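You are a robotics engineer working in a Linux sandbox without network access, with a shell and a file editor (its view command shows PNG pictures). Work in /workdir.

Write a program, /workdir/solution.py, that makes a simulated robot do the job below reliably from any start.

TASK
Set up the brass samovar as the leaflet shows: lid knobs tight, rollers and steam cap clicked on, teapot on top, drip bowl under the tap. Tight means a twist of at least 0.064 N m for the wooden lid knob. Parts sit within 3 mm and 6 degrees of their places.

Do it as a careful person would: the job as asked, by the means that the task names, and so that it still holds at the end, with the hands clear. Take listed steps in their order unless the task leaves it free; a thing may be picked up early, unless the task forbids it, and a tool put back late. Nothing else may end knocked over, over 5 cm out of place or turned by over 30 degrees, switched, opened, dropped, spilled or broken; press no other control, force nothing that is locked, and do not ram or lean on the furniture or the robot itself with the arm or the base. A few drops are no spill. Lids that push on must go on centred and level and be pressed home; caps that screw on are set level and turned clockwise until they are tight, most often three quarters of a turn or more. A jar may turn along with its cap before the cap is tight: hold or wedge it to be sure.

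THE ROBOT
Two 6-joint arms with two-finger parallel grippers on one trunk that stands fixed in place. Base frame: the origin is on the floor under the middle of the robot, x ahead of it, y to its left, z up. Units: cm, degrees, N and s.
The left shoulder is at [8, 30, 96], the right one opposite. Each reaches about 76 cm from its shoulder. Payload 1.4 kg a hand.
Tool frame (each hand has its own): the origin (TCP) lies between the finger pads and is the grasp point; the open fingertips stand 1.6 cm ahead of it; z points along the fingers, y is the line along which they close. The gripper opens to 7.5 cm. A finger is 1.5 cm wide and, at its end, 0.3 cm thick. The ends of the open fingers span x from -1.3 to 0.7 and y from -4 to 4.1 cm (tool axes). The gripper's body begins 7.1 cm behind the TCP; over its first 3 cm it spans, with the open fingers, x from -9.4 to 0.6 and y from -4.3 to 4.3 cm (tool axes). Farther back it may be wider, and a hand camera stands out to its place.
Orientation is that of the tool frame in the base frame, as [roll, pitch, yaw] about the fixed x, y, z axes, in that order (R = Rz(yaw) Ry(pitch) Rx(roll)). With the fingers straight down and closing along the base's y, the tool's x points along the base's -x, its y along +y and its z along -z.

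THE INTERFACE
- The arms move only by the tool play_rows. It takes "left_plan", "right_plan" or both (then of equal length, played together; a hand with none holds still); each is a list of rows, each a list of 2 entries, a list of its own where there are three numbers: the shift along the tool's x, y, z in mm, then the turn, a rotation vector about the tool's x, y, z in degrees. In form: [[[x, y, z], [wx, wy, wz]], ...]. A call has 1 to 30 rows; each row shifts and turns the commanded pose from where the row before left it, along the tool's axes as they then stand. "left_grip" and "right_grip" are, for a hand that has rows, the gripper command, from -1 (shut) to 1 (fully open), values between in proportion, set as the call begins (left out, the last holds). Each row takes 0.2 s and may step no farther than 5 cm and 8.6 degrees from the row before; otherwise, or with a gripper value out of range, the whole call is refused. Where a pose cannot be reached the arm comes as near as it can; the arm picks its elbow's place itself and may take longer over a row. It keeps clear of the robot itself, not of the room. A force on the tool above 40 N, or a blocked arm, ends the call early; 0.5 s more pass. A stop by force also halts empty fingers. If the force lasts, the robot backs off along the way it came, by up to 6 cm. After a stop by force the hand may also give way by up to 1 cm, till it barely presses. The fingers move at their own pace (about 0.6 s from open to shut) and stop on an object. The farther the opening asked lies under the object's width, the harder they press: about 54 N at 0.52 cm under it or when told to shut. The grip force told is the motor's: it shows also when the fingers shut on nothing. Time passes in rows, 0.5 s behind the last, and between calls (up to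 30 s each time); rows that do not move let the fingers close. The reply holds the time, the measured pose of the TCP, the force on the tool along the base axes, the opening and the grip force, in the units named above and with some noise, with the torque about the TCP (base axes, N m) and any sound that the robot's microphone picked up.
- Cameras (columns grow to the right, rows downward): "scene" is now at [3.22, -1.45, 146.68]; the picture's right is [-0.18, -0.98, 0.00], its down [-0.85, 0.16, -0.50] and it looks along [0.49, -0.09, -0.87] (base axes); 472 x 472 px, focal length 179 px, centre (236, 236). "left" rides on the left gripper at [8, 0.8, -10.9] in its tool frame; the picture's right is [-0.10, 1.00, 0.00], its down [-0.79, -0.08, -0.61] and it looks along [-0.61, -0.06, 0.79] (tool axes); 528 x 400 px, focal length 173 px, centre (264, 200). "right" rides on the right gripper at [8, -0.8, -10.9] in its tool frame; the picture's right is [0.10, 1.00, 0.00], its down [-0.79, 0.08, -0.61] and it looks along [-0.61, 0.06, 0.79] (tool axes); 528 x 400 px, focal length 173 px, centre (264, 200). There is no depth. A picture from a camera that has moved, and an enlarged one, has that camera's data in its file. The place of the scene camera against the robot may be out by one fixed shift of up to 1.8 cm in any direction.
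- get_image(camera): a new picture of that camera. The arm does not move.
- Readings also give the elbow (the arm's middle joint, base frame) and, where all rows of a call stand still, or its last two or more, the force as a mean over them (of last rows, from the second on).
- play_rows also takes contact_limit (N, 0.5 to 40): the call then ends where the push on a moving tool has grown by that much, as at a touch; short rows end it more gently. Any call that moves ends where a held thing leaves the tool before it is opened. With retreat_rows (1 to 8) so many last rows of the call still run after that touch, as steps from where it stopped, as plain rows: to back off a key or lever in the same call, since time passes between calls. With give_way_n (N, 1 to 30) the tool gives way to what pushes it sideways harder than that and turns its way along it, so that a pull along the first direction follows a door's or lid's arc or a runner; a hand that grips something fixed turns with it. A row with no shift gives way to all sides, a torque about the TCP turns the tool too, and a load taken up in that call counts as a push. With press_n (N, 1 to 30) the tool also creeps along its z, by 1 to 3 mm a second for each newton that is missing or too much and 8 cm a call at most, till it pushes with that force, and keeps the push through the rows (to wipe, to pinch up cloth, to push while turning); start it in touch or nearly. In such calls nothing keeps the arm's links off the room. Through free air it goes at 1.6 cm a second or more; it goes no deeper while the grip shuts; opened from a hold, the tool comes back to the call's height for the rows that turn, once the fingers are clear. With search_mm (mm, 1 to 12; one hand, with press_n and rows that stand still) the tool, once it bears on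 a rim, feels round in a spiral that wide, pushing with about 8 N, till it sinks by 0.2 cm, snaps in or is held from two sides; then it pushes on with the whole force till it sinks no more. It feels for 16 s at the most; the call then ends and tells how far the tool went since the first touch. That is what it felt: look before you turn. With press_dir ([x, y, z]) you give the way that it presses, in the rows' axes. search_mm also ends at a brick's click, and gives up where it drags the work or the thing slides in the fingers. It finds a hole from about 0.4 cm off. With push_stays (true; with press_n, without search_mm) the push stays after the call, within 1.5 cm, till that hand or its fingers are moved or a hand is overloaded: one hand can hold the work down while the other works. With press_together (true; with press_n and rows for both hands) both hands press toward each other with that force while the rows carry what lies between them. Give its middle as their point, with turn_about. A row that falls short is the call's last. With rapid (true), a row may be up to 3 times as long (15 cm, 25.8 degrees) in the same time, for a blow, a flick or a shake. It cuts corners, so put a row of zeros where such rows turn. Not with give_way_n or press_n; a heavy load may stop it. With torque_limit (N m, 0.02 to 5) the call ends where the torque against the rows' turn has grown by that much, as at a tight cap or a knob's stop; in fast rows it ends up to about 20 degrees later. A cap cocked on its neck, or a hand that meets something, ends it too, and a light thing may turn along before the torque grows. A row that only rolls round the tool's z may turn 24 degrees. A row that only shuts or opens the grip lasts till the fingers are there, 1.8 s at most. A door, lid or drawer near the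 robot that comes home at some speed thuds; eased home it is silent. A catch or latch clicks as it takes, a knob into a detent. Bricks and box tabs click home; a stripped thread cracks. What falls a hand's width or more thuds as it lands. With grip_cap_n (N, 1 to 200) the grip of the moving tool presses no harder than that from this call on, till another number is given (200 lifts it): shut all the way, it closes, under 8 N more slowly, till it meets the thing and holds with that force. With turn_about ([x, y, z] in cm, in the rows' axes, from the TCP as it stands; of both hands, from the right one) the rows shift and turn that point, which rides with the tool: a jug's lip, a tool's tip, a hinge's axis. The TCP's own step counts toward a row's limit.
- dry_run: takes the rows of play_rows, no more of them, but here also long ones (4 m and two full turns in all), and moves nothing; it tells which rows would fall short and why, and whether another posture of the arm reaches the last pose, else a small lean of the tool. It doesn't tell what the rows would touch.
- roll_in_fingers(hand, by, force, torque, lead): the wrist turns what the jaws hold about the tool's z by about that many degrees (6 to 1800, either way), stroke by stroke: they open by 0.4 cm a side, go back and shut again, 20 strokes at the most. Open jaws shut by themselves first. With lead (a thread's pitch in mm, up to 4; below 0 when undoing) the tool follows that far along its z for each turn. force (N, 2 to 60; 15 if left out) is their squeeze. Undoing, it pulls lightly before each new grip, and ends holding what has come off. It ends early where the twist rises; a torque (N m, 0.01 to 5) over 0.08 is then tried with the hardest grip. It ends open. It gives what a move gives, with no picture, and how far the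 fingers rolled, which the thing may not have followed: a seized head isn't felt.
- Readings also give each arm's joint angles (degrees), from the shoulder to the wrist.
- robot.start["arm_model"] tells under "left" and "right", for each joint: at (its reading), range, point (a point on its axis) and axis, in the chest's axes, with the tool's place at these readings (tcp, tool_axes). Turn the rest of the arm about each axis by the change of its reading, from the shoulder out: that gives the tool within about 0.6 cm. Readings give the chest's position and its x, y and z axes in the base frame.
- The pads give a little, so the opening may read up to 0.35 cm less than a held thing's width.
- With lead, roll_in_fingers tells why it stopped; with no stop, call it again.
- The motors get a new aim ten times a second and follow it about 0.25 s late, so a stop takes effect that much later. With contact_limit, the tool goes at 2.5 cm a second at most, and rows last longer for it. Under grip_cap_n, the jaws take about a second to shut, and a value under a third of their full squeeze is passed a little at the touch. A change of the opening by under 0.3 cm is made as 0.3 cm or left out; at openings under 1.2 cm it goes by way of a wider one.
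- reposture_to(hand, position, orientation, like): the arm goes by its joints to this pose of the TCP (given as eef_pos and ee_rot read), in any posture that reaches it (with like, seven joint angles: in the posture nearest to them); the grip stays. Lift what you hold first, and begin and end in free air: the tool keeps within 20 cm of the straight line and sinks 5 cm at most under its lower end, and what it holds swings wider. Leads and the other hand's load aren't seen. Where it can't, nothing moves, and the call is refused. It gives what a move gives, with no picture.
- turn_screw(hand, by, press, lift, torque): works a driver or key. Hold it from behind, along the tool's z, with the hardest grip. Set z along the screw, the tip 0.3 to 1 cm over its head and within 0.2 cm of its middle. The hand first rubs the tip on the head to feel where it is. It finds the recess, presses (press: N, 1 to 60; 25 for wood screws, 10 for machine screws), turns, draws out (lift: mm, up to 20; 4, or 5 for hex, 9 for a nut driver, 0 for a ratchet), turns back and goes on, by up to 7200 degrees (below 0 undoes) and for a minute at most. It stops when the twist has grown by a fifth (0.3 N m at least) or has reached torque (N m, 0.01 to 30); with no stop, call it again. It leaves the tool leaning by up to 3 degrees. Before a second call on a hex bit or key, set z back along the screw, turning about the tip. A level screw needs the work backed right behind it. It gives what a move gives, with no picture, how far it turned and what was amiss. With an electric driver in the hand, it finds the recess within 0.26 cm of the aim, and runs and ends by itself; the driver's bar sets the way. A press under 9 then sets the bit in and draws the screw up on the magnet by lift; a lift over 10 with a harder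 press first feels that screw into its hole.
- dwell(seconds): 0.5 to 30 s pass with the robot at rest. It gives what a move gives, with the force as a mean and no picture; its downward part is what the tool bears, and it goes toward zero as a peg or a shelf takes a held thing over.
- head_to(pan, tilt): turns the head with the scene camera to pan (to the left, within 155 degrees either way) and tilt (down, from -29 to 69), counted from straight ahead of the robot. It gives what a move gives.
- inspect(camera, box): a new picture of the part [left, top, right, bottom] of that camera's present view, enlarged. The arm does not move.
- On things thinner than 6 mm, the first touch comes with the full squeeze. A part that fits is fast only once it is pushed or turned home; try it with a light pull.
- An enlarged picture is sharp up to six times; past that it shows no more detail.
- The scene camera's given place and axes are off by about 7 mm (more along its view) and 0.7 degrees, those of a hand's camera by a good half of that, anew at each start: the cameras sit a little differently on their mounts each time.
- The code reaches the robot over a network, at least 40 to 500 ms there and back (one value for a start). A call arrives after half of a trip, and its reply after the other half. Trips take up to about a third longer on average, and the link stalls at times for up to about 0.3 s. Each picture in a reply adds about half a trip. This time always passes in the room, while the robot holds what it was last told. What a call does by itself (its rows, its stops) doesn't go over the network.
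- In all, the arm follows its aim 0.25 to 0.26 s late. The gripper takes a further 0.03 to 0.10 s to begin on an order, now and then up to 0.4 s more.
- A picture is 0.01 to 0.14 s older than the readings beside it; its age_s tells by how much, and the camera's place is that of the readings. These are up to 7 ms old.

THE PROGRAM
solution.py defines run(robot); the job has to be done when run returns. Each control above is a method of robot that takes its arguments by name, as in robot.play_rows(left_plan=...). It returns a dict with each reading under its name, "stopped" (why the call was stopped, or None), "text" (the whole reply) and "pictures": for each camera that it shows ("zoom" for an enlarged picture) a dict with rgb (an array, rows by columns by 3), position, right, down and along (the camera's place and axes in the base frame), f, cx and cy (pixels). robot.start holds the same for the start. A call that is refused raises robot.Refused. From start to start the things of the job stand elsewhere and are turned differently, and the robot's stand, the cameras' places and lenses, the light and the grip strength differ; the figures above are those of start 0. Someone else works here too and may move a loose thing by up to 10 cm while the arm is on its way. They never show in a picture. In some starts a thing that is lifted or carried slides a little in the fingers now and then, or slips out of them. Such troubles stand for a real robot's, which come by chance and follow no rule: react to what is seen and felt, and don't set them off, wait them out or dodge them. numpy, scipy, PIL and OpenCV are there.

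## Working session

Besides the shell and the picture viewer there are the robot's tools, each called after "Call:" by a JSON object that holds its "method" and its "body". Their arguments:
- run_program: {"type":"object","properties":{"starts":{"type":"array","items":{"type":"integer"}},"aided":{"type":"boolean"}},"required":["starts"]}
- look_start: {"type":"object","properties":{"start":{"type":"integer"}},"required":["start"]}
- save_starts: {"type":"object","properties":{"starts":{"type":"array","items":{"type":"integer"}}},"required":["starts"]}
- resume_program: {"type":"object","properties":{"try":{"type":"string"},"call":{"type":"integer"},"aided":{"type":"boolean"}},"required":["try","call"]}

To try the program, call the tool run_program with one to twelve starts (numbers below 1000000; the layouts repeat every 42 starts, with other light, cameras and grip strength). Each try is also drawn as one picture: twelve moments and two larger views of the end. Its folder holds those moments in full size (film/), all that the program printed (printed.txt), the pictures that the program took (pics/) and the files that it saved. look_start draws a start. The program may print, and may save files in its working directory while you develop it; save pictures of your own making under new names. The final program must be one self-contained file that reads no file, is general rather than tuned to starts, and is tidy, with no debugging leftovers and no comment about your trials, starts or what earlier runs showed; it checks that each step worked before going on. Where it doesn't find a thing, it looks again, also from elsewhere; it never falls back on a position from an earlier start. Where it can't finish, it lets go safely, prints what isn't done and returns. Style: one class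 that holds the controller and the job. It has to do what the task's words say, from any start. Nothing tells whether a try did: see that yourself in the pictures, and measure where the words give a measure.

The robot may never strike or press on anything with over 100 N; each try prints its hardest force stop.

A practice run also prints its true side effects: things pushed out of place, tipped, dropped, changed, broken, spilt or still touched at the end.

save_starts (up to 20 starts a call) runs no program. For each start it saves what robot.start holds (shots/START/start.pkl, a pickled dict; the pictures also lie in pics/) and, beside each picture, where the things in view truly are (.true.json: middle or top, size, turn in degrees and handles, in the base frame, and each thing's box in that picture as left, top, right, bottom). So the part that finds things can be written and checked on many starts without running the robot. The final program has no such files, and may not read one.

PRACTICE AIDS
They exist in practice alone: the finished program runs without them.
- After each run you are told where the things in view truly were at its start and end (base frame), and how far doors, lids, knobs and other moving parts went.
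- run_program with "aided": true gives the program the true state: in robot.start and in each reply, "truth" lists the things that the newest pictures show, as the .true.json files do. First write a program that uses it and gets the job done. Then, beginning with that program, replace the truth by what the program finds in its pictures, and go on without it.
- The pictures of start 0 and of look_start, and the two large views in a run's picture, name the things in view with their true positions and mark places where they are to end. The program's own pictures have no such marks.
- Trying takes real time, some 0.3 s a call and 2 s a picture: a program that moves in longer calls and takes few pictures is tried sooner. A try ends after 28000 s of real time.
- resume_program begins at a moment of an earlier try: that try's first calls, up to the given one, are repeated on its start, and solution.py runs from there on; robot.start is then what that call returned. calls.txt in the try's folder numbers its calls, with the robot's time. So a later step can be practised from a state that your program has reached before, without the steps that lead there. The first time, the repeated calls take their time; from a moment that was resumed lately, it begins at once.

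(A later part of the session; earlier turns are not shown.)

Call:
{"method": "run_program", "body": {"starts": [30,31,32,33,34,35]}}

```text
start 30: the program ran to its end; ended at 2304 s after 1381 calls; force stops 0; side effects: none; picture: runs/050_start30/film.png
truly, at the start (base frame, cm): brass charcoal samovar middle [48.7, -13.7, 84.3], turned -87.0 degrees; brass ring lid middle [45.0, 8.3, 76.2], turned 20.0 degrees; brass tap key middle [55.4, 30.8, 77.0], turned 84.0 degrees; flue cap middle [49.3, -33.9, 76.2], turned 180.0 degrees; brass crown middle [38.5, -38.9, 78.0], turned 180.0 degrees; little blue teapot middle [40.6, -59.0, 77.5], turned 34.0 degrees; little teapot lid middle [57.5, -41.0, 75.4], turned 86.0 degrees; brass drip bowl middle [49.3, -41.7, 76.5], turned 180.0 degrees; wooden lid knob middle [32.3, 31.2, 75.2], turned -171.0 degrees; wooden handle roller middle [38.7, 19.7, 75.8], turned 90.0 degrees; wooden lid knob middle [31.7, 22.4, 75.2], turned 29.0 degrees; wooden handle roller middle [50.1, 20.3, 75.8], turned 77.0 degrees; small steam cap middle [46.9, -27.4, 75.7], turned 143.0 degrees; striped cutting board middle [43.5, 14.5, 75.3], turned 0.0 degrees; dark green enamel board middle [43.5, -40.5, 74.5], turned 180.0 degrees
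truly, at the end (base frame, cm): brass charcoal samovar middle [49.0, -13.6, 84.3], turned -86.0 degrees; brass ring lid middle [52.4, -13.3, 91.8], turned -83.0 degrees; brass tap key middle [42.6, -14.1, 84.6], turned 94.0 degrees; brass crown middle [52.3, -13.3, 94.7], turned -94.0 degrees; little blue teapot middle [52.3, -13.4, 100.5], turned -85.0 degrees; little teapot lid middle [52.4, -13.4, 104.5], turned 100.0 degrees; brass drip bowl middle [39.4, -14.4, 75.5], turned 59.0 degrees; wooden lid knob middle [52.9, -17.9, 92.9], turned -155.0 degrees; wooden handle roller middle [53.1, -22.7, 89.0], turned 94.0 degrees; wooden lid knob middle [51.9, -8.7, 92.9], turned 55.0 degrees; wooden handle roller middle [51.7, -4.0, 89.0], turned 94.0 degrees; small steam cap middle [47.8, -13.8, 92.5], turned 76.0 degrees; dark green enamel board middle [43.5, -40.5, 74.5], turned 180.0 degrees
truly, parts that move: noodle machine crank turns from 0 (shut) to 360 (open) degrees: 0 at the start, 0 to 0 on the way, 0 at the end
The left roller is in place.
The right roller is in place.
The tap key is in place.
The ring lid is in place.
The left knob is in place.
The ring lid is in place.
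The ring lid is in place.
The ring lid is in place.
The right knob is in place.
The ring lid is in place.
The steam cap is in place.
The tap key is in place.
The ring lid is in place.
The flue cap is in place.
The crown is in place.
The ring lid is in place.
Trouble: the teapot does not sit right.
The teapot is in place.
The teapot lid is in place.
Trouble: the teapot does not sit right.
The teapot is in place.
The teapot lid is in place.
The teapot is in place.
The drip bowl is in place.
The tap key is in place.
The ring lid is in place.
The teapot is in place.
The teapot lid is in place.
The samovar is set up.

start 31: the program ran to its end; ended at 2234 s after 1313 calls; force stops 0; side effects: none; picture: runs/050_start31/film.png
truly, at the start (base frame, cm): brass charcoal samovar middle [49.0, -17.2, 84.3], turned -89.0 degrees; brass ring lid middle [45.0, 3.3, 76.2], turned 20.0 degrees; brass tap key middle [57.0, 21.5, 77.0], turned 70.0 degrees; flue cap middle [50.8, -33.7, 76.2], turned 169.0 degrees; brass crown middle [38.5, -43.9, 78.0], turned -180.0 degrees; little blue teapot middle [38.6, -57.8, 78.5], turned -162.0 degrees; little teapot lid middle [32.2, -29.7, 75.6], turned -41.0 degrees; brass drip bowl middle [49.3, -46.7, 76.5], turned -180.0 degrees; wooden lid knob middle [37.7, 26.0, 75.2], turned -125.0 degrees; wooden handle roller middle [38.7, 14.7, 75.8], turned 90.0 degrees; wooden lid knob middle [38.2, 18.2, 76.2], turned -110.0 degrees; wooden handle roller middle [48.5, 14.7, 75.8], turned 90.0 degrees; small steam cap middle [40.0, -32.9, 75.7], turned 126.0 degrees; dark green enamel board middle [43.5, -45.5, 74.5], turned -180.0 degrees; striped cutting board middle [43.5, 9.5, 75.3], turned 0.0 degrees
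truly, at the end (base frame, cm): brass charcoal samovar middle [48.9, -17.3, 84.3], turned -88.0 degrees; brass ring lid middle [52.3, -17.2, 91.8], turned -90.0 degrees; brass tap key middle [42.5, -17.5, 84.6], turned 92.0 degrees; brass crown middle [52.3, -17.2, 94.7], turned -155.0 degrees; little blue teapot middle [52.2, -17.1, 100.5], turned -89.0 degrees; little teapot lid middle [52.3, -17.0, 104.5], turned -79.0 degrees; brass drip bowl middle [39.3, -17.6, 75.5], turned 71.0 degrees; wooden lid knob middle [52.3, -21.8, 92.9], turned -125.0 degrees; wooden handle roller middle [52.0, -7.8, 89.0], turned 92.0 degrees; wooden lid knob middle [52.3, -12.6, 92.9], turned -120.0 degrees; wooden handle roller middle [52.6, -26.6, 89.0], turned 91.0 degrees; dark green enamel board middle [43.5, -45.5, 74.5], turned 180.0 degrees
truly, parts that move: noodle machine crank turns from 0 (shut) to 360 (open) degrees: 0 at the start, 0 to 0 on the way, 0 at the end
The left roller is in place.
The right roller is in place.
The tap key is in place.
The ring lid is in place.
The left knob is in place.
The ring lid is in place.
The ring lid is in place.
The right knob is in place.
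The ring lid is in place.
The steam cap is in place.
The tap key is in place.
The ring lid is in place.
The flue cap is in place.
The crown is in place.
The ring lid is in place.
Trouble: the teapot does not sit right.
The teapot is in place.
The teapot lid is in place.
Trouble: the teapot does not sit right.
The teapot is in place.
The teapot lid is in place.
The teapot is in place.
The drip bowl is in place.
The tap key is in place.
The ring lid is in place.
The teapot is in place.
The teapot lid is in place.
The samovar is set up.

start 32: the program ran to its end; ended at 2929 s after 1794 calls; force stops 0; side effects: none; picture: runs/050_start32/film.png
truly, at the start (base frame, cm): brass charcoal samovar middle [58.6, -4.0, 84.3], turned -95.0 degrees; brass ring lid middle [54.3, 18.0, 76.2], turned 18.0 degrees; brass tap key middle [54.2, 42.8, 77.0], turned 113.0 degrees; flue cap middle [51.4, -21.3, 76.2], turned -1.0 degrees; brass crown middle [48.5, -28.9, 78.0], turned 180.0 degrees; little blue teapot middle [48.6, -48.0, 77.5], turned 87.0 degrees; little teapot lid middle [40.4, -14.5, 75.4], turned -167.0 degrees; brass drip bowl middle [59.3, -31.7, 76.5], turned 180.0 degrees; wooden lid knob middle [66.1, 34.0, 75.2], turned 150.0 degrees; wooden handle roller middle [48.4, 29.6, 75.8], turned 88.0 degrees; wooden lid knob middle [47.3, 42.8, 75.2], turned -9.0 degrees; wooden handle roller middle [58.2, 29.3, 75.8], turned 88.0 degrees; small steam cap middle [56.8, -17.9, 75.7], turned 101.0 degrees; striped cutting board middle [53.0, 24.2, 75.3], turned -2.0 degrees; dark green enamel board middle [53.5, -30.5, 74.5], turned 180.0 degrees
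truly, at the end (base frame, cm): brass charcoal samovar middle [58.5, -4.4, 84.3], turned -91.0 degrees; brass ring lid middle [61.9, -4.5, 91.8], turned -94.0 degrees; brass tap key middle [52.2, -4.4, 84.6], turned 89.0 degrees; brass crown middle [61.9, -4.5, 94.7], turned -128.0 degrees; little blue teapot middle [61.9, -4.5, 100.5], turned -91.0 degrees; little teapot lid middle [62.0, -4.4, 104.5], turned 162.0 degrees; brass drip bowl middle [49.1, -4.2, 75.5], turned 73.0 degrees; wooden lid knob middle [61.6, -9.1, 92.9], turned 133.0 degrees; wooden handle roller middle [62.1, 4.9, 89.0], turned 89.0 degrees; wooden lid knob middle [62.2, 0.1, 92.9], turned -35.0 degrees; wooden handle roller middle [61.8, -13.9, 89.0], turned 89.0 degrees; small steam cap middle [57.3, -4.2, 92.5], turned 91.0 degrees
truly, parts that move: noodle machine crank turns from 0 (shut) to 360 (open) degrees: 0 at the start, 0 to 0 on the way, 0 at the end
Trouble: the handle roller is not where it seemed.
The left roller is in place.
The right roller is in place.
The tap key is in place.
Trouble: out of the left arm's reach.
Trouble: the ring lid lies badly in the fingers.
The ring lid is in place.
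The ring lid is in place.
The ring lid is in place.
The left knob is in place.
The ring lid is in place.
Trouble: the ring lid does not turn to its place.
Trouble: the ring lid does not turn to its place.
The ring lid is in place.
The right knob is in place.
Trouble: the ring lid does not turn to its place.
The ring lid is in place.
The steam cap is in place.
The tap key is in place.
The ring lid is in place.
The flue cap is in place.
The crown is in place.
The ring lid is in place.
The teapot is in place.
The teapot lid is in place.
The teapot is in place.
The drip bowl is in place.
The tap key is in place.
The ring lid is in place.
The teapot is in place.
The teapot lid is in place.
The samovar is set up.

start 33: the program ran to its end; ended at 2393 s after 1213 calls; force stops 0; side effects: none; picture: runs/050_start33/film.png
truly, at the start (base frame, cm): brass charcoal samovar middle [37.2, -2.4, 84.3], turned -88.0 degrees; brass ring lid middle [35.0, 18.3, 76.2], turned 20.0 degrees; brass tap key middle [24.4, 43.0, 77.0], turned 38.0 degrees; flue cap middle [31.8, -18.0, 76.2], turned -59.0 degrees; brass crown middle [28.6, -29.3, 78.0], turned 179.0 degrees; little blue teapot middle [36.1, -47.3, 78.1], turned -107.0 degrees; little teapot lid middle [23.9, -20.0, 76.4], turned 172.0 degrees; brass drip bowl middle [39.3, -32.4, 76.5], turned 179.0 degrees; wooden lid knob middle [35.0, 41.7, 75.2], turned -84.0 degrees; wooden handle roller middle [28.7, 29.7, 75.8], turned 90.0 degrees; wooden lid knob middle [46.7, 35.0, 75.2], turned 110.0 degrees; wooden handle roller middle [38.5, 29.7, 75.8], turned 90.0 degrees; small steam cap middle [38.7, -19.6, 75.7], turned -119.0 degrees; striped cutting board middle [33.5, 24.5, 75.3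], turned 0.0 degrees; dark green enamel board middle [33.6, -31.0, 74.5], turned 179.0 degrees; samovar leaflet middle [67.9, 28.7, 87.3], turned -88.0 degrees
truly, at the end (base frame, cm): brass charcoal samovar middle [36.7, -2.6, 84.3], turned -91.0 degrees; brass ring lid middle [40.1, -2.7, 91.8], turned -92.0 degrees; brass tap key middle [30.3, -2.5, 84.6], turned 89.0 degrees; brass crown middle [40.0, -2.7, 94.7], turned 98.0 degrees; little blue teapot middle [40.1, -2.6, 100.5], turned -91.0 degrees; little teapot lid middle [40.2, -2.5, 104.5], turned 142.0 degrees; brass drip bowl middle [27.2, -2.5, 75.5], turned 40.0 degrees; wooden lid knob middle [39.9, -7.3, 92.9], turned -167.0 degrees; wooden handle roller middle [40.0, -12.0, 89.0], turned -90.0 degrees; wooden lid knob middle [40.2, 1.9, 92.9], turned 114.0 degrees; wooden handle roller middle [40.2, 6.8, 89.0], turned 89.0 degrees; dark green enamel board middle [33.6, -31.0, 74.5], turned 179.0 degrees
truly, parts that move: noodle machine crank turns from 0 (shut) to 360 (open) degrees: 0 at the start, 0 to 0 on the way, 0 at the end
The left roller is in place.
The right roller is in place.
The tap key is in place.
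The ring lid is in place.
The left knob is in place.
The ring lid is in place.
The right knob is in place.
The ring lid is in place.
The steam cap is in place.
The tap key is in place.
The ring lid is in place.
The flue cap is in place.
The crown is in place.
The ring lid is in place.
The teapot is in place.
The teapot lid is in place.
The teapot is in place.
Trouble: the drip bowl does not sit right.
The tap key is in place.
The ring lid is in place.
The teapot is in place.
The teapot lid is in place.
Trouble: the drip bowl does not sit right.
The tap key is in place.
The ring lid is in place.
The teapot is in place.
The teapot lid is in place.
The drip bowl is in place.
The tap key is in place.
The ring lid is in place.
The teapot is in place.
The teapot lid is in place.
The drip bowl is in place.
The samovar is set up.

start 34: the program ran to its end; ended at 2450 s after 1234 calls; force stops 0; side effects: none; picture: runs/050_start34/film.png
truly, at the start (base frame, cm): brass charcoal samovar middle [42.3, -7.8, 84.3], turned -88.0 degrees; brass ring lid middle [40.0, 13.3, 76.2], turned 20.0 degrees; brass tap key middle [30.2, 38.7, 77.0], turned 146.0 degrees; flue cap middle [45.9, -24.4, 76.2], turned 12.0 degrees; brass crown middle [35.6, -31.7, 78.0], turned -32.0 degrees; little blue teapot middle [32.7, -46.1, 78.5], turned 9.0 degrees; little teapot lid middle [25.4, -12.9, 75.4], turned -175.0 degrees; brass drip bowl middle [45.8, -40.2, 76.5], turned 6.0 degrees; wooden lid knob middle [53.6, 26.0, 75.2], turned -29.0 degrees; wooden handle roller middle [33.7, 24.7, 75.8], turned 90.0 degrees; wooden lid knob middle [38.9, 33.3, 76.2], turned 134.0 degrees; wooden handle roller middle [43.5, 24.7, 75.8], turned 90.0 degrees;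 small steam cap middle [38.0, -23.1, 75.7], turned 70.0 degrees; striped cutting board middle [38.5, 19.5, 75.3], turned 0.0 degrees; dark green enamel board middle [39.3, -34.9, 74.5], turned -179.0 degrees
truly, at the end (base frame, cm): brass charcoal samovar middle [42.9, -7.9, 84.3], turned -87.0 degrees; brass ring lid middle [46.3, -7.8, 91.8], turned -87.0 degrees; brass tap key middle [36.5, -8.3, 84.6], turned 94.0 degrees; brass crown middle [46.2, -7.8, 94.7], turned -47.0 degrees; little blue teapot middle [46.3, -7.7, 100.5], turned -86.0 degrees; little teapot lid middle [46.4, -7.7, 104.5], turned 100.0 degrees; brass drip bowl middle [33.3, -8.5, 75.5], turned -116.0 degrees; wooden lid knob middle [46.5, -12.4, 92.9], turned -20.0 degrees; wooden handle roller middle [45.7, 1.7, 89.0], turned 94.0 degrees; wooden lid knob middle [46.0, -3.2, 92.9], turned 124.0 degrees; wooden handle roller middle [46.8, -17.1, 89.0], turned -86.0 degrees; dark green enamel board middle [39.3, -34.9, 74.5], turned -179.0 degrees
truly, parts that move: noodle machine crank turns from 0 (shut) to 360 (open) degrees: 0 at the start, 0 to 0 on the way, 0 at the end
The left roller is in place.
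The right roller is in place.
The tap key is in place.
The ring lid is in place.
The ring lid is in place.
The left knob is in place.
The ring lid is in place.
The right knob is in place.
The ring lid is in place.
The steam cap is in place.
The tap key is in place.
The ring lid is in place.
The flue cap is in place.
The crown is in place.
The ring lid is in place.
Trouble: the teapot does not sit right.
The teapot is in place.
The teapot lid is in place.
The teapot is in place.
The drip bowl is in place.
The tap key is in place.
The ring lid is in place.
The teapot is in place.
The teapot lid is in place.
The samovar is set up.

start 35: the program ran to its end; ended at 2377 s after 1626 calls; force stops 1, the hardest at 40 N; side effects: none; picture: runs/050_start35/film.png
truly, at the start (base frame, cm): brass charcoal samovar middle [57.6, -8.1, 84.3], turned -98.0 degrees; brass ring lid middle [55.0, 13.3, 76.2], turned 20.0 degrees; brass tap key middle [50.1, 34.7, 77.0], turned -110.0 degrees; flue cap middle [59.3, -28.9, 76.2], turned 180.0 degrees; brass crown middle [48.5, -33.9, 78.0], turned 180.0 degrees; little blue teapot middle [52.9, -51.0, 78.2], turned 14.0 degrees; little teapot lid middle [41.3, -26.4, 75.6], turned -92.0 degrees; brass drip bowl middle [59.3, -36.7, 76.5], turned 180.0 degrees; wooden lid knob middle [65.0, 29.6, 75.2], turned -96.0 degrees; wooden handle roller middle [48.7, 24.7, 75.8], turned 90.0 degrees; wooden lid knob middle [69.3, 23.3, 75.2], turned -174.0 degrees; wooden handle roller middle [58.5, 24.7, 75.8], turned 90.0 degrees; small steam cap middle [52.3, -24.8, 75.7], turned -146.0 degrees; striped cutting board middle [53.5, 19.5, 75.3], turned 0.0 degrees; dark green enamel board middle [53.5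, -35.5, 74.5], turned 180.0 degrees
truly, at the end (base frame, cm): brass charcoal samovar middle [57.4, -7.9, 84.3], turned -99.0 degrees; brass ring lid middle [60.7, -8.4, 91.8], turned -147.0 degrees; brass tap key middle [51.0, -6.9, 84.6], turned -101.0 degrees; flue cap middle [59.3, -28.9, 76.2], turned 180.0 degrees; brass crown middle [48.5, -33.9, 78.0], turned 180.0 degrees; little blue teapot middle [52.9, -51.0, 78.2], turned 14.0 degrees; little teapot lid middle [41.3, -26.4, 75.6], turned -92.0 degrees; brass drip bowl middle [59.3, -36.7, 76.5], turned 180.0 degrees; wooden handle roller middle [62.2, 0.9, 89.0], turned 81.0 degrees; wooden handle roller middle [59.3, -17.7, 89.0], turned 81.0 degrees
truly, parts that move: noodle machine crank turns from 0 (shut) to 360 (open) degrees: 0 at the start, 0 to 0 on the way, 0 at the end
The left roller is in place.
Trouble: the handle roller is not where it seemed.
The right roller is in place.
The tap key is in place.
The ring lid is in place.
Trouble: stopped in row 8 (left hand): the held thing left the tool; the commanded pose is now the measured one.
The ring lid is in place.
Trouble: the left knob does not sit right.
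Trouble: the lid knob is not where it seemed.
Trouble: the lid knob is not where it seemed.
Trouble: stopped in row 7 (left hand): the held thing left the tool; the commanded pose is now the measured one.
The ring lid is in place.
Trouble: the fingers lost the left knob.
The ring lid is in place.
Trouble: the left knob does not sit right.
Trouble: the lid knob is not where it seemed.
The ring lid is in place.
Trouble: stopped in row 7 (left hand): the held thing left the tool; the commanded pose is now the measured one.
The ring lid is in place.
Trouble: the left knob does not sit right.
Trouble: the lid knob is not where it seemed.
Trouble: the lid knob is not where it seemed.
Trouble: no lid knob is in sight.
Trouble: no lid knob is in sight.
Not done: left knob, right knob, steam cap, flue cap, crown, teapot, teapot lid, drip bowl.
```

View /workdir/runs/050_start35/film.png

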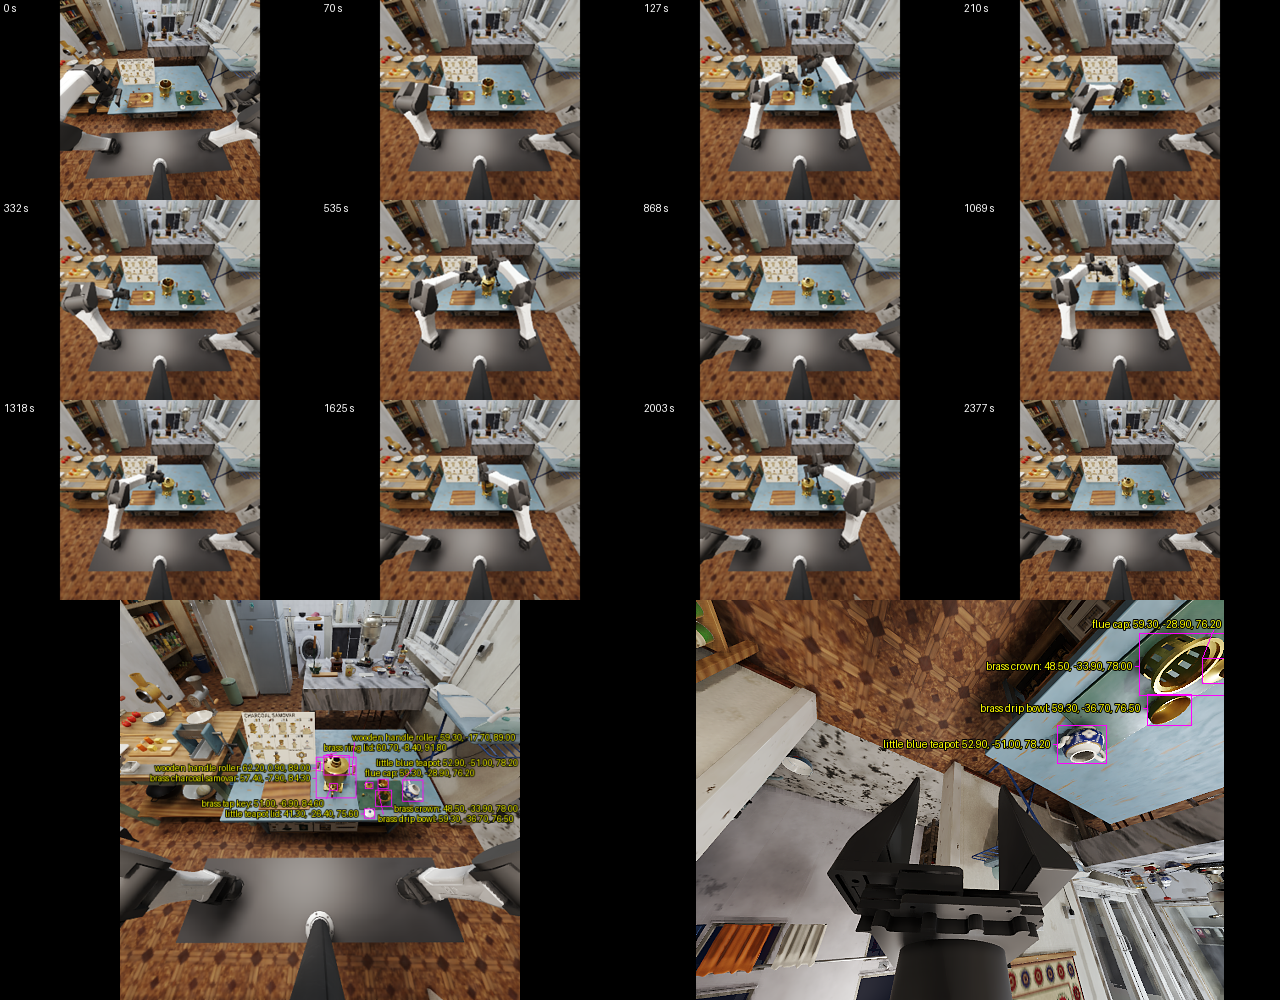

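```bash
cd /workdir; ls runs/050_start35 | head; wc -l runs/050_start35/calls.txt; head -5 runs/050_start35/calls.txt | cut -c1-400; grep -n "stopped\|thud\|left the tool" runs/050_start35/calls.txt | cut -c1-300 | head -30; ls runs/050_start35/pics | wc -l; cat vw.py
```

```text
calls.txt
film
film.png
pics
printed.txt
solution.py
1626 runs/050_start35/calls.txt
1 0.8 s reposture_to
2 4.6 s play_rows
3 5.4 s reposture_to
4 9.3 s play_rows
5 10.4 s head_to
1704
"""vw.py RUN patterns... : stack saved views into tmp/a.png"""
import sys,glob,os,numpy as np
from PIL import Image
fs=[f for p in sys.argv[2:] for f in sorted(glob.glob(f'/workdir/runs/{sys.argv[1]}/*{p}*.jpg'))]
ims=[Image.open(f) for f in fs];W=1900;x=y=h=0;pos=[]
for i in ims:
    if x+i.width>W:x=0;y+=h;h=0
    pos.append((x,y));x+=i.width;h=max(h,i.height)
M=Image.new('RGB',(max(p[0]+i.width for p,i in zip(pos,ims)),y+h))
for p,i in zip(pos,ims):M.paste(i,p)
if os.path.exists('/workdir/tmp/a.png'):os.remove('/workdir/tmp/a.png')
M.save('/workdir/tmp/a.png');print([os.path.basename(f) for f in fs])
```

```bash
cd /workdir; ls runs/050_start35/pics | sed -n 1,12p; ls runs/050_start35/pics | grep -v json | wc -l; awk '{print $1,$2,$4}' runs/050_start35/calls.txt | awk '{if($3!=p){printf "\n%s %s %s",$1,$2,$3; n=1} else n++; p=$3}' | sed -n 230,520p | awk '{printf "%s:%s:%s ",$1,$2,substr($3,1,4)}' | fold -w 200
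```

```text
000_left.json
000_left.png
000_right.json
000_right.png
000_scene.json
000_scene.png
007_scene.json
007_scene.png
008_zoom.json
008_zoom.png
009_zoom.json
009_zoom.png
852
469:805.5:get_ 470:805.9:insp 475:811.4:play 476:811.5:get_ 477:813.9:play 485:827.9:insp 490:832.4:play 491:832.5:get_ 492:835.1:play 499:847.7:insp 509:855.2:play 510:855.3:get_ 511:855.7:insp 516:8
58.8:repo 517:860.2:play 518:861.0:repo 519:867.8:play 521:869.8:repo 522:869.9:insp 524:877.4:play 526:879.0:get_ 527:879.3:insp 529:884.0:play 530:884.1:get_ 531:884.6:insp 532:889.8:play 533:889.9:
insp 534:891.0:repo 535:892.4:play 536:893.2:repo 537:894.4:play 540:904.1:repo 541:904.3:insp 553:914.7:play 555:915.8:get_ 556:916.3:insp 558:921.6:play 559:921.7:get_ 560:922.2:insp 561:925.9:play 
562:926.1:insp 563:927.1:repo 564:928.6:play 565:929.4:repo 566:930.6:play 569:939.7:repo 570:939.8:insp 582:950.3:play 584:951.4:get_ 585:951.8:insp 587:956.9:play 588:957.0:get_ 589:957.4:insp 590:9
59.8:play 591:959.9:insp 592:962.3:play 598:971.5:insp 599:976.6:play 600:976.7:get_ 601:977.2:insp 602:980.8:play 612:998.4:get_ 613:998.9:insp 615:1007.3:play 616:1008.2:repo 617:1015.2:play 619:101
9.1:get_ 620:1019.6:insp 621:1021.9:play 622:1022.0:insp 623:1024.4:play 627:1030.4:insp 628:1036.1:play 629:1036.2:get_ 630:1036.6:insp 631:1044.3:play 633:1046.0:get_ 634:1046.4:insp 636:1049.9:play
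 637:1050.0:insp 639:1052.7:play 642:1056.0:insp 644:1059.6:play 652:1071.1:insp 654:1073.8:play 660:1084.1:insp 662:1086.7:play 665:1090.7:insp 676:1102.6:play 678:1104.9:repo 679:1110.2:play 680:111
0.3:get_ 681:1112.5:play 691:1136.6:repo 693:1138.9:play 697:1151.1:repo 699:1153.3:play 700:1153.4:insp 712:1164.0:play 713:1164.1:get_ 714:1164.5:insp 719:1169.1:play 720:1169.2:get_ 721:1171.5:play
 728:1183.9:insp 741:1196.3:play 742:1197.1:repo 743:1203.8:play 745:1206.2:get_ 746:1208.7:play 757:1233.7:insp 760:1239.3:play 768:1258.4:insp 771:1264.0:play 779:1282.5:insp 782:1288.1:play 790:130
6.1:insp 793:1311.8:play 801:1331.0:insp 804:1336.7:play 812:1354.7:insp 815:1360.3:play 823:1378.8:insp 826:1384.4:play 834:1402.9:insp 837:1408.5:play 845:1420.1:insp 848:1425.7:play 855:1435.5:insp
 858:1441.1:play 865:1451.0:insp 868:1456.6:play 876:1468.1:insp 879:1473.7:play 886:1483.6:insp 889:1489.2:play 897:1500.8:insp 900:1506.4:play 902:1509.2:repo 903:1510.4:play 907:1522.2:repo 909:152
3.2:insp 921:1533.1:play 922:1533.2:get_ 923:1533.6:insp 928:1538.3:play 929:1538.4:get_ 930:1540.9:play 941:1559.7:insp 946:1563.8:play 947:1563.9:get_ 948:1566.5:play 956:1580.6:insp 966:1587.0:play
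 967:1587.2:get_ 968:1587.6:insp 973:1590.4:repo 974:1591.8:play 975:1592.7:repo 976:1599.4:play 978:1601.0:repo 979:1601.2:insp 991:1612.0:play 993:1613.1:get_ 994:1613.6:insp 996:1617.0:play 997:161
7.1:get_ 998:1617.6:insp 999:1620.2:play 1000:1620.3:insp 1001:1622.9:play 1008:1633.8:insp 1009:1636.5:play 1010:1636.6:get_ 1011:1637.0:insp 1012:1644.6:play 1014:1646.9:get_ 1015:1647.3:insp 1017:1
650.1:play 1018:1650.2:insp 1020:1655.0:play 1021:1655.2:insp 1023:1658.0:play 1030:1667.9:insp 1032:1670.5:play 1038:1679.6:insp 1040:1682.2:play 1045:1695.4:repo 1046:1697.8:play 1047:1697.9:get_ 10
48:1698.3:insp 1056:1708.5:play 1057:1709.4:repo 1058:1716.1:play 1060:1718.4:get_ 1061:1721.0:play 1070:1742.2:insp 1073:1747.8:play 1081:1766.3:insp 1084:1772.0:play 1092:1789.9:insp 1095:1795.6:pla
y 1104:1815.3:insp 1107:1821.0:play 1115:1838.9:insp 1118:1842.3:play 1119:1842.4:insp 1129:1853.9:play 1131:1856.5:repo 1132:1863.3:play 1134:1864.8:get_ 1135:1865.2:insp 1137:1866.5:repo 1138:1867.9
:play 1139:1868.8:repo 1140:1870.0:play 1144:1880.6:repo 1145:1880.7:insp 1157:1890.2:play 1158:1890.3:get_ 1159:1890.7:insp 1164:1897.5:play 1165:1897.6:get_ 1166:1900.2:play 1176:1917.1:insp 1181:19
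21.6:play 1182:1921.7:get_ 1183:1924.1:play 1194:1942.9:insp 1202:1952.8:play 1203:1953.7:repo 1204:1960.4:play 1206:1962.7:get_ 1207:1965.2:play 1212:1975.2:repo 1214:1977.5:play 1218:1989.6:repo 122
0:1990.6:insp 1232:2000.6:play 1233:2000.7:get_ 1234:2001.1:insp 1244:2008.2:play 1245:2008.3:get_ 1246:2008.7:insp 1251:2011.7:repo 1252:2013.1:play 1253:2014.0:repo 1254:2020.7:play 1256:2022.3:repo
 1257:2022.5:insp 1269:2033.2:play 1271:2034.5:get_ 1272:2034.9:insp 1274:2036.2:repo 1275:2037.6:play 1276:2038.4:repo 1277:2045.1:play 1279:2047.2:repo 1280:2047.3:insp 1292:2057.6:play 1294:2059.2:
get_ 1295:2060.1:insp 1297:2061.4:repo 1298:2062.6:play 1299:2063.4:repo 1300:2065.7:play 1303:2074.0:repo 1304:2074.1:insp 1316:2083.9:play 1317:2084.0:get_ 1318:2084.5:insp 1327:2090.5:play 1328:209
0.6:get_ 1329:2091.1:insp 1338:2100.2:play 1339:2100.3:get_ 1340:2100.7:insp 1349:2109.8:play 1350:2109.9:get_ 1351:2110.3:insp 1360:2119.7:play 1362:2121.6:repo 1363:2128.4:play 1365:2129.9:get_ 1366
:2130.3:insp 1375:2137.5:play 1376:2137.6:get_ 1377:2138.0:insp 1386:2146.0:play 1387:2146.8:repo 1388:2152.9:play 
```

```bash
cd /workdir; cat > pm2.py <<'EOF'
"""pm2.py RUN n1 n2 ... | a-b : montage of the program's pictures by call number -> tmp/a.png"""
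import sys,glob,os
from PIL import Image,ImageDraw
run=sys.argv[1];size=int(os.environ.get('SZ',310));cols=int(os.environ.get('COLS',6))
al={int(os.path.basename(f).split('_')[0]):f for f in glob.glob(f'/workdir/runs/{run}/pics/*.png')}
ns=[]
for a in sys.argv[2:]:
    if '-' in a:
        lo,hi=map(int,a.split('-'));ns+=[n for n in range(lo,hi+1) if n in al]
    else: ns.append(int(a))
if os.environ.get('ZOOM'):ns=[n for n in ns if 'zoom' in al[n]]
M=Image.new('RGB',(cols*size,-(-len(ns)//cols)*size))
for k,n in enumerate(ns):
    i=Image.open(al[n]).convert('RGB');s=size/max(i.size);i=i.resize((int(i.width*s),int(i.height*s)),Image.LANCZOS);ImageDraw.Draw(i).text((3,3),str(n),fill='red');M.paste(i,(k%cols*size,k//cols*size))
M.save('/workdir/tmp/a.png');print(ns)
EOF
sed -n 395,480p runs/050_start35/calls.txt | awk '{printf "%s:%s:%s ",$1,$2,substr($4,1,4)}' | fold -w 200; ZOOM=1 python3 pm2.py 050_start35 420-535
```

```text
395:682.5:play 396:684.8:play 397:685.0:insp 398:690.3:play 399:690.4:get_ 400:690.8:insp 401:698.7:play 402:700.9:play 403:701.0:get_ 404:701.4:insp 405:701.6:insp 406:704.8:play 407:704.9:insp 408:7
05.1:insp 409:707.5:play 410:709.2:play 411:710.8:play 412:712.4:play 413:714.0:play 414:714.2:insp 415:714.4:insp 416:716.8:play 417:716.9:insp 418:717.1:insp 419:720.3:play 420:722.3:play 421:724.0:
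play 422:724.1:insp 423:724.3:insp 424:726.7:play 425:727.9:play 426:730.6:play 427:730.7:insp 428:731.1:insp 429:731.3:insp 430:731.5:insp 431:732.5:insp 432:732.7:insp 433:732.9:insp 434:734.0:insp 
435:734.4:insp 436:734.6:insp 437:734.8:insp 438:742.7:play 439:743.9:play 440:744.7:repo 441:749.0:play 442:749.1:get_ 443:751.3:play 444:753.5:play 445:756.8:play 446:758.4:play 447:760.0:play 448:7
62.0:play 449:765.5:play 450:766.7:play 451:771.1:play 452:773.0:play 453:774.8:play 454:776.4:play 455:778.5:play 456:781.1:play 457:781.9:repo 458:782.8:repo 459:784.2:play 460:786.4:play 461:793.1:
play 462:795.2:play 463:796.0:repo 464:796.8:repo 465:798.2:play 466:798.4:insp 467:798.8:insp 468:805.4:play 469:805.5:get_ 470:805.9:insp 471:806.4:insp 472:806.5:insp 473:807.3:insp 474:807.5:insp 
475:811.4:play 476:811.5:get_ 477:813.9:play 478:816.1:play 479:817.8:play 480:819.8:play [425, 426, 434, 436, 440, 443, 448, 449, 451, 452, 458, 459, 461, 462, 466, 467, 471, 472, 473, 474, 475, 476, 477, 478, 479, 480, 481, 512, 513, 516, 517, 518, 519, 520, 532, 533, 534, 535]
```

View /workdir/tmp/a.png

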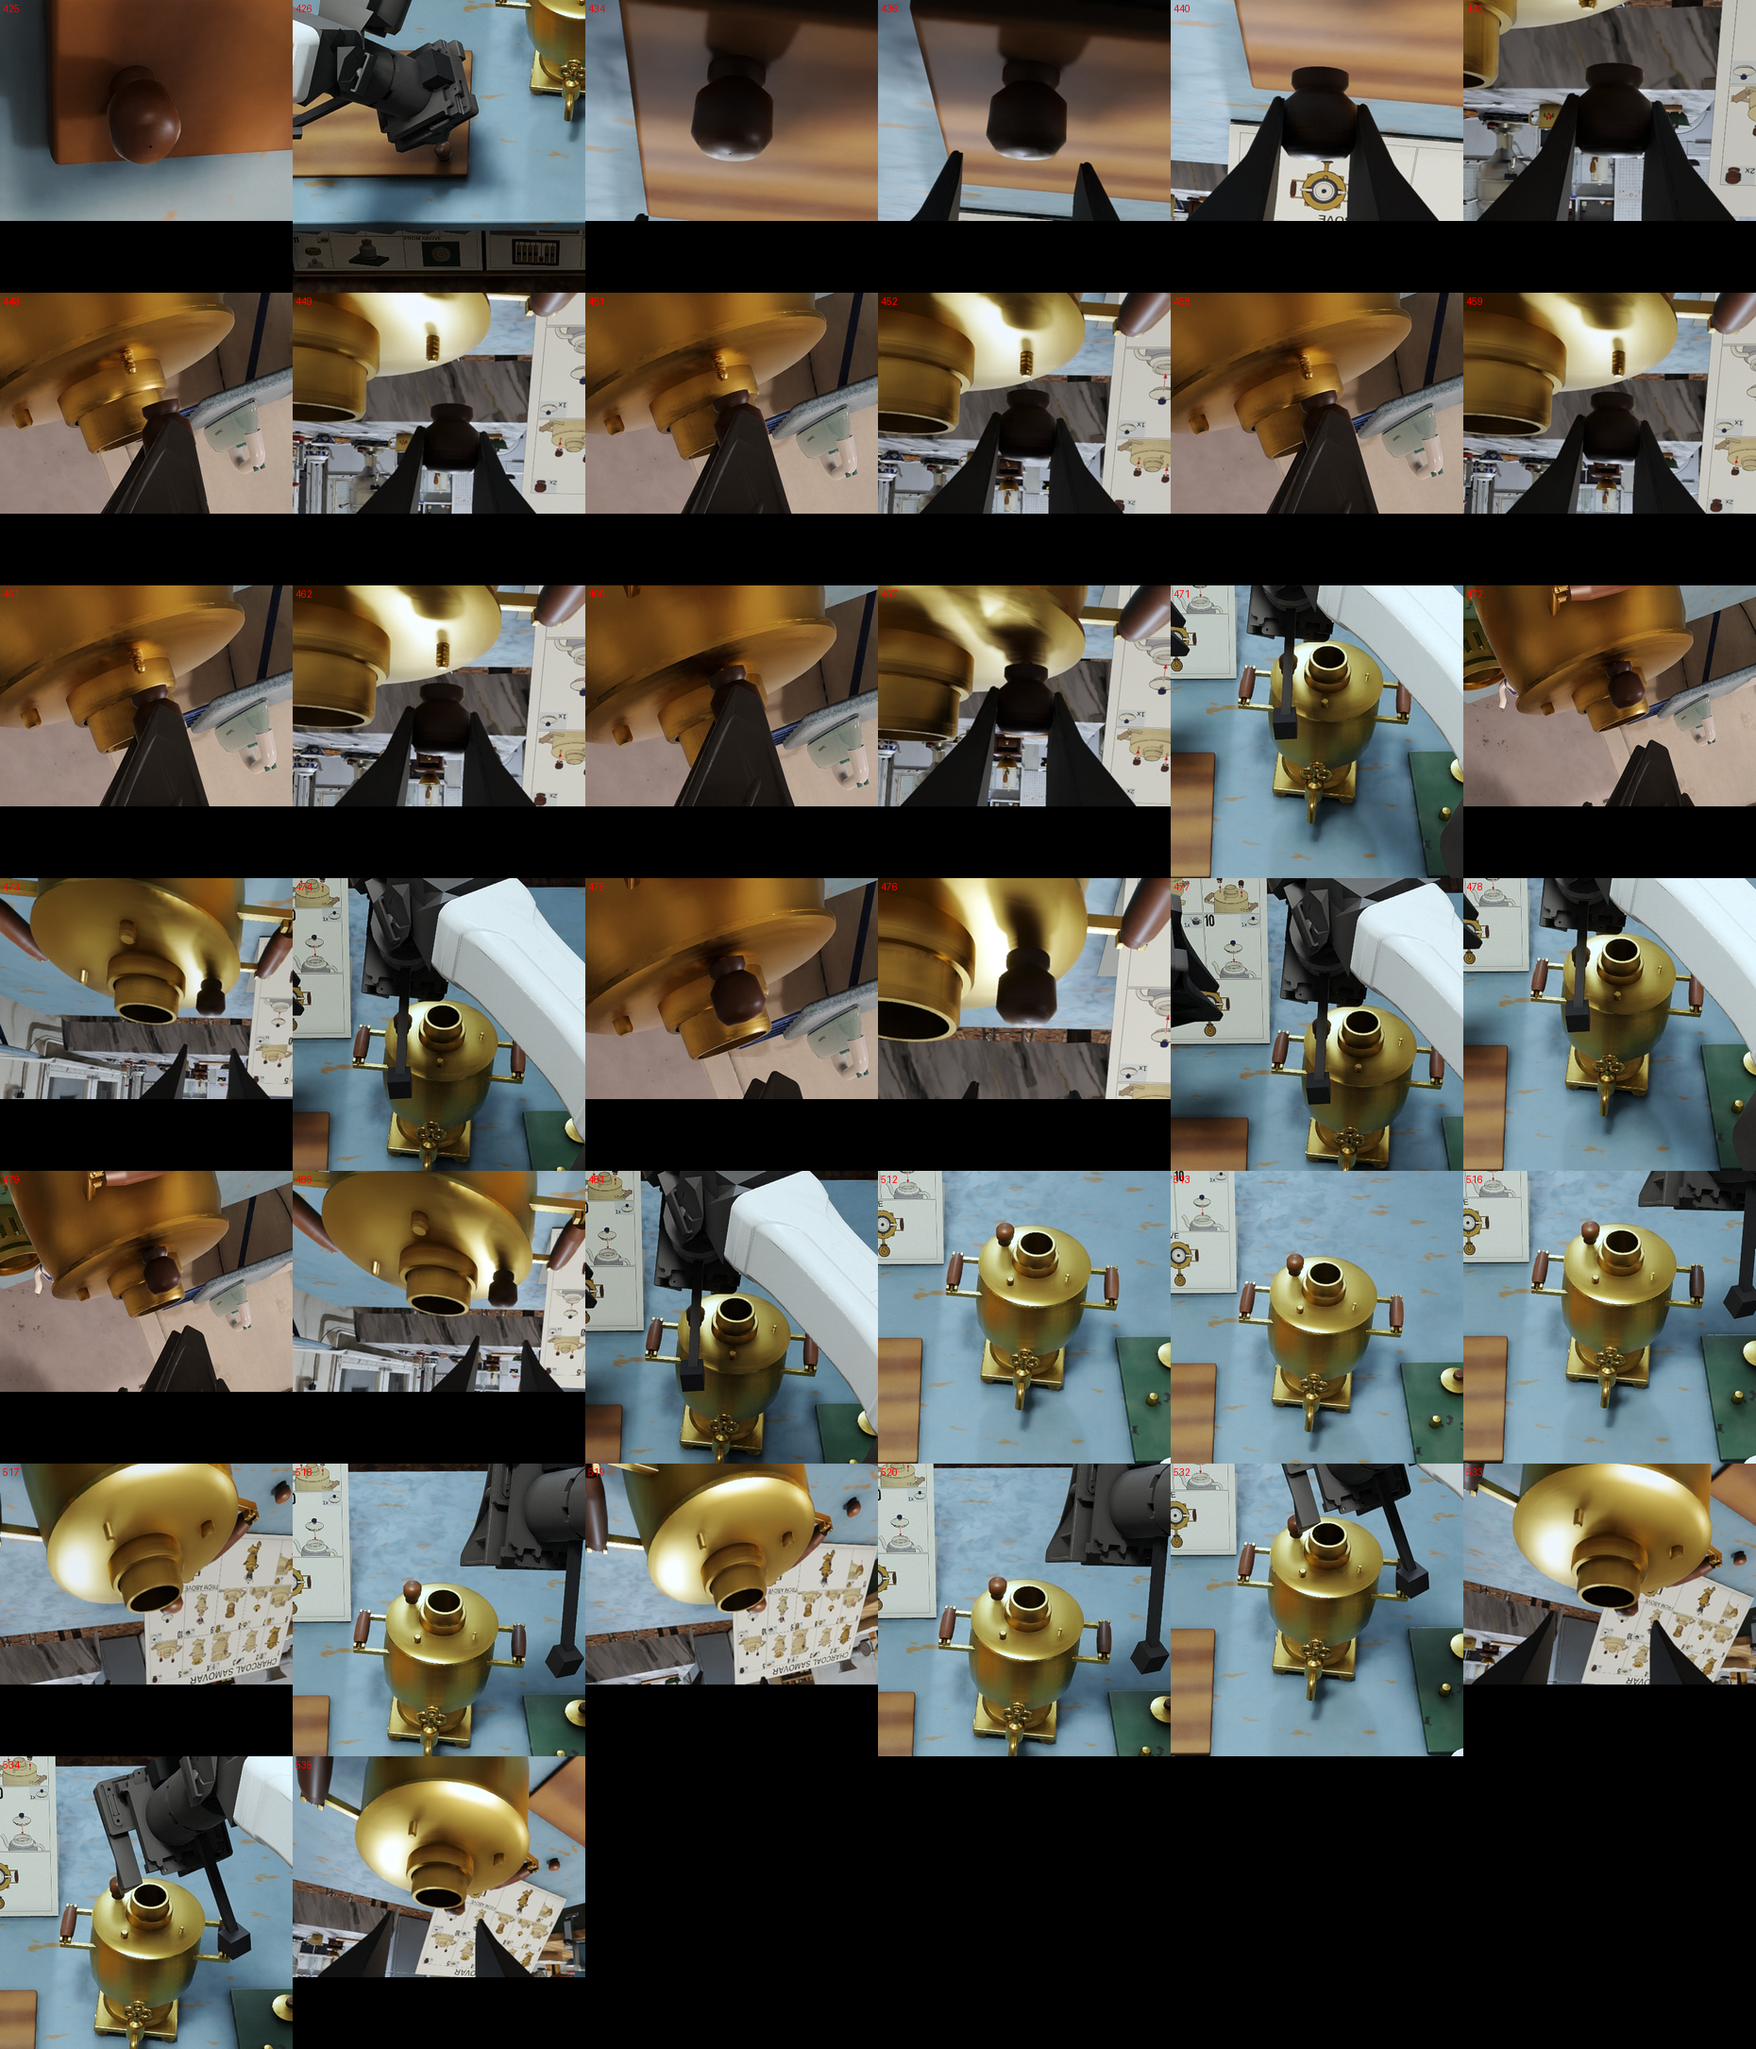

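```bash
cd /workdir; cat runs/050_start35/pics/512_zoom.json | head -c 600; echo; sed -n 425,470p runs/050_start35/calls.txt | cut -c1-100 | awk '{printf "%s:%s:%s ",$1,$2,$4}' | fold -w 200;  ZOOM=1 SZ=230 COLS=8 python3 pm2.py 050_start35 536-640
```

```text
{"position": [3.7, 0.0, 147.0], "right": [0.0002, -1.0, 0.0], "down": [-0.8466, -0.0002, -0.5322], "along": [0.5322, 0.0001, -0.8466], "f": 1065.1, "cx": 137.4, "cy": 403.3, "age_s": 0.044}
425:727.9:play_rows 426:730.6:play_rows 427:730.7:inspect 428:731.1:inspect 429:731.3:inspect 430:731.5:inspect 431:732.5:inspect 432:732.7:inspect 433:732.9:inspect 434:734.0:inspect 435:734.4:inspec
t 436:734.6:inspect 437:734.8:inspect 438:742.7:play_rows 439:743.9:play_rows 440:744.7:reposture_to 441:749.0:play_rows 442:749.1:get_image 443:751.3:play_rows 444:753.5:play_rows 445:756.8:play_rows
 446:758.4:play_rows 447:760.0:play_rows 448:762.0:play_rows 449:765.5:play_rows 450:766.7:play_rows 451:771.1:play_rows 452:773.0:play_rows 453:774.8:play_rows 454:776.4:play_rows 455:778.5:play_rows
 456:781.1:play_rows 457:781.9:reposture_to 458:782.8:reposture_to 459:784.2:play_rows 460:786.4:play_rows 461:793.1:play_rows 462:795.2:play_rows 463:796.0:reposture_to 464:796.8:reposture_to 465:798
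.2:play_rows 466:798.4:inspect 467:798.8:inspect 468:805.4:play_rows 469:805.5:get_image 470:805.9:inspect [536, 546, 547, 548, 549, 550, 551, 552, 553, 554, 555, 558, 559, 560, 561, 562, 570, 571, 575, 576, 579, 581, 589, 590, 591, 592, 593, 594, 595, 596, 597, 598, 599, 600, 605, 606, 609, 611, 619, 620, 621, 622, 623, 624, 625, 626, 627, 628, 629, 630, 634, 635, 638, 640]
```

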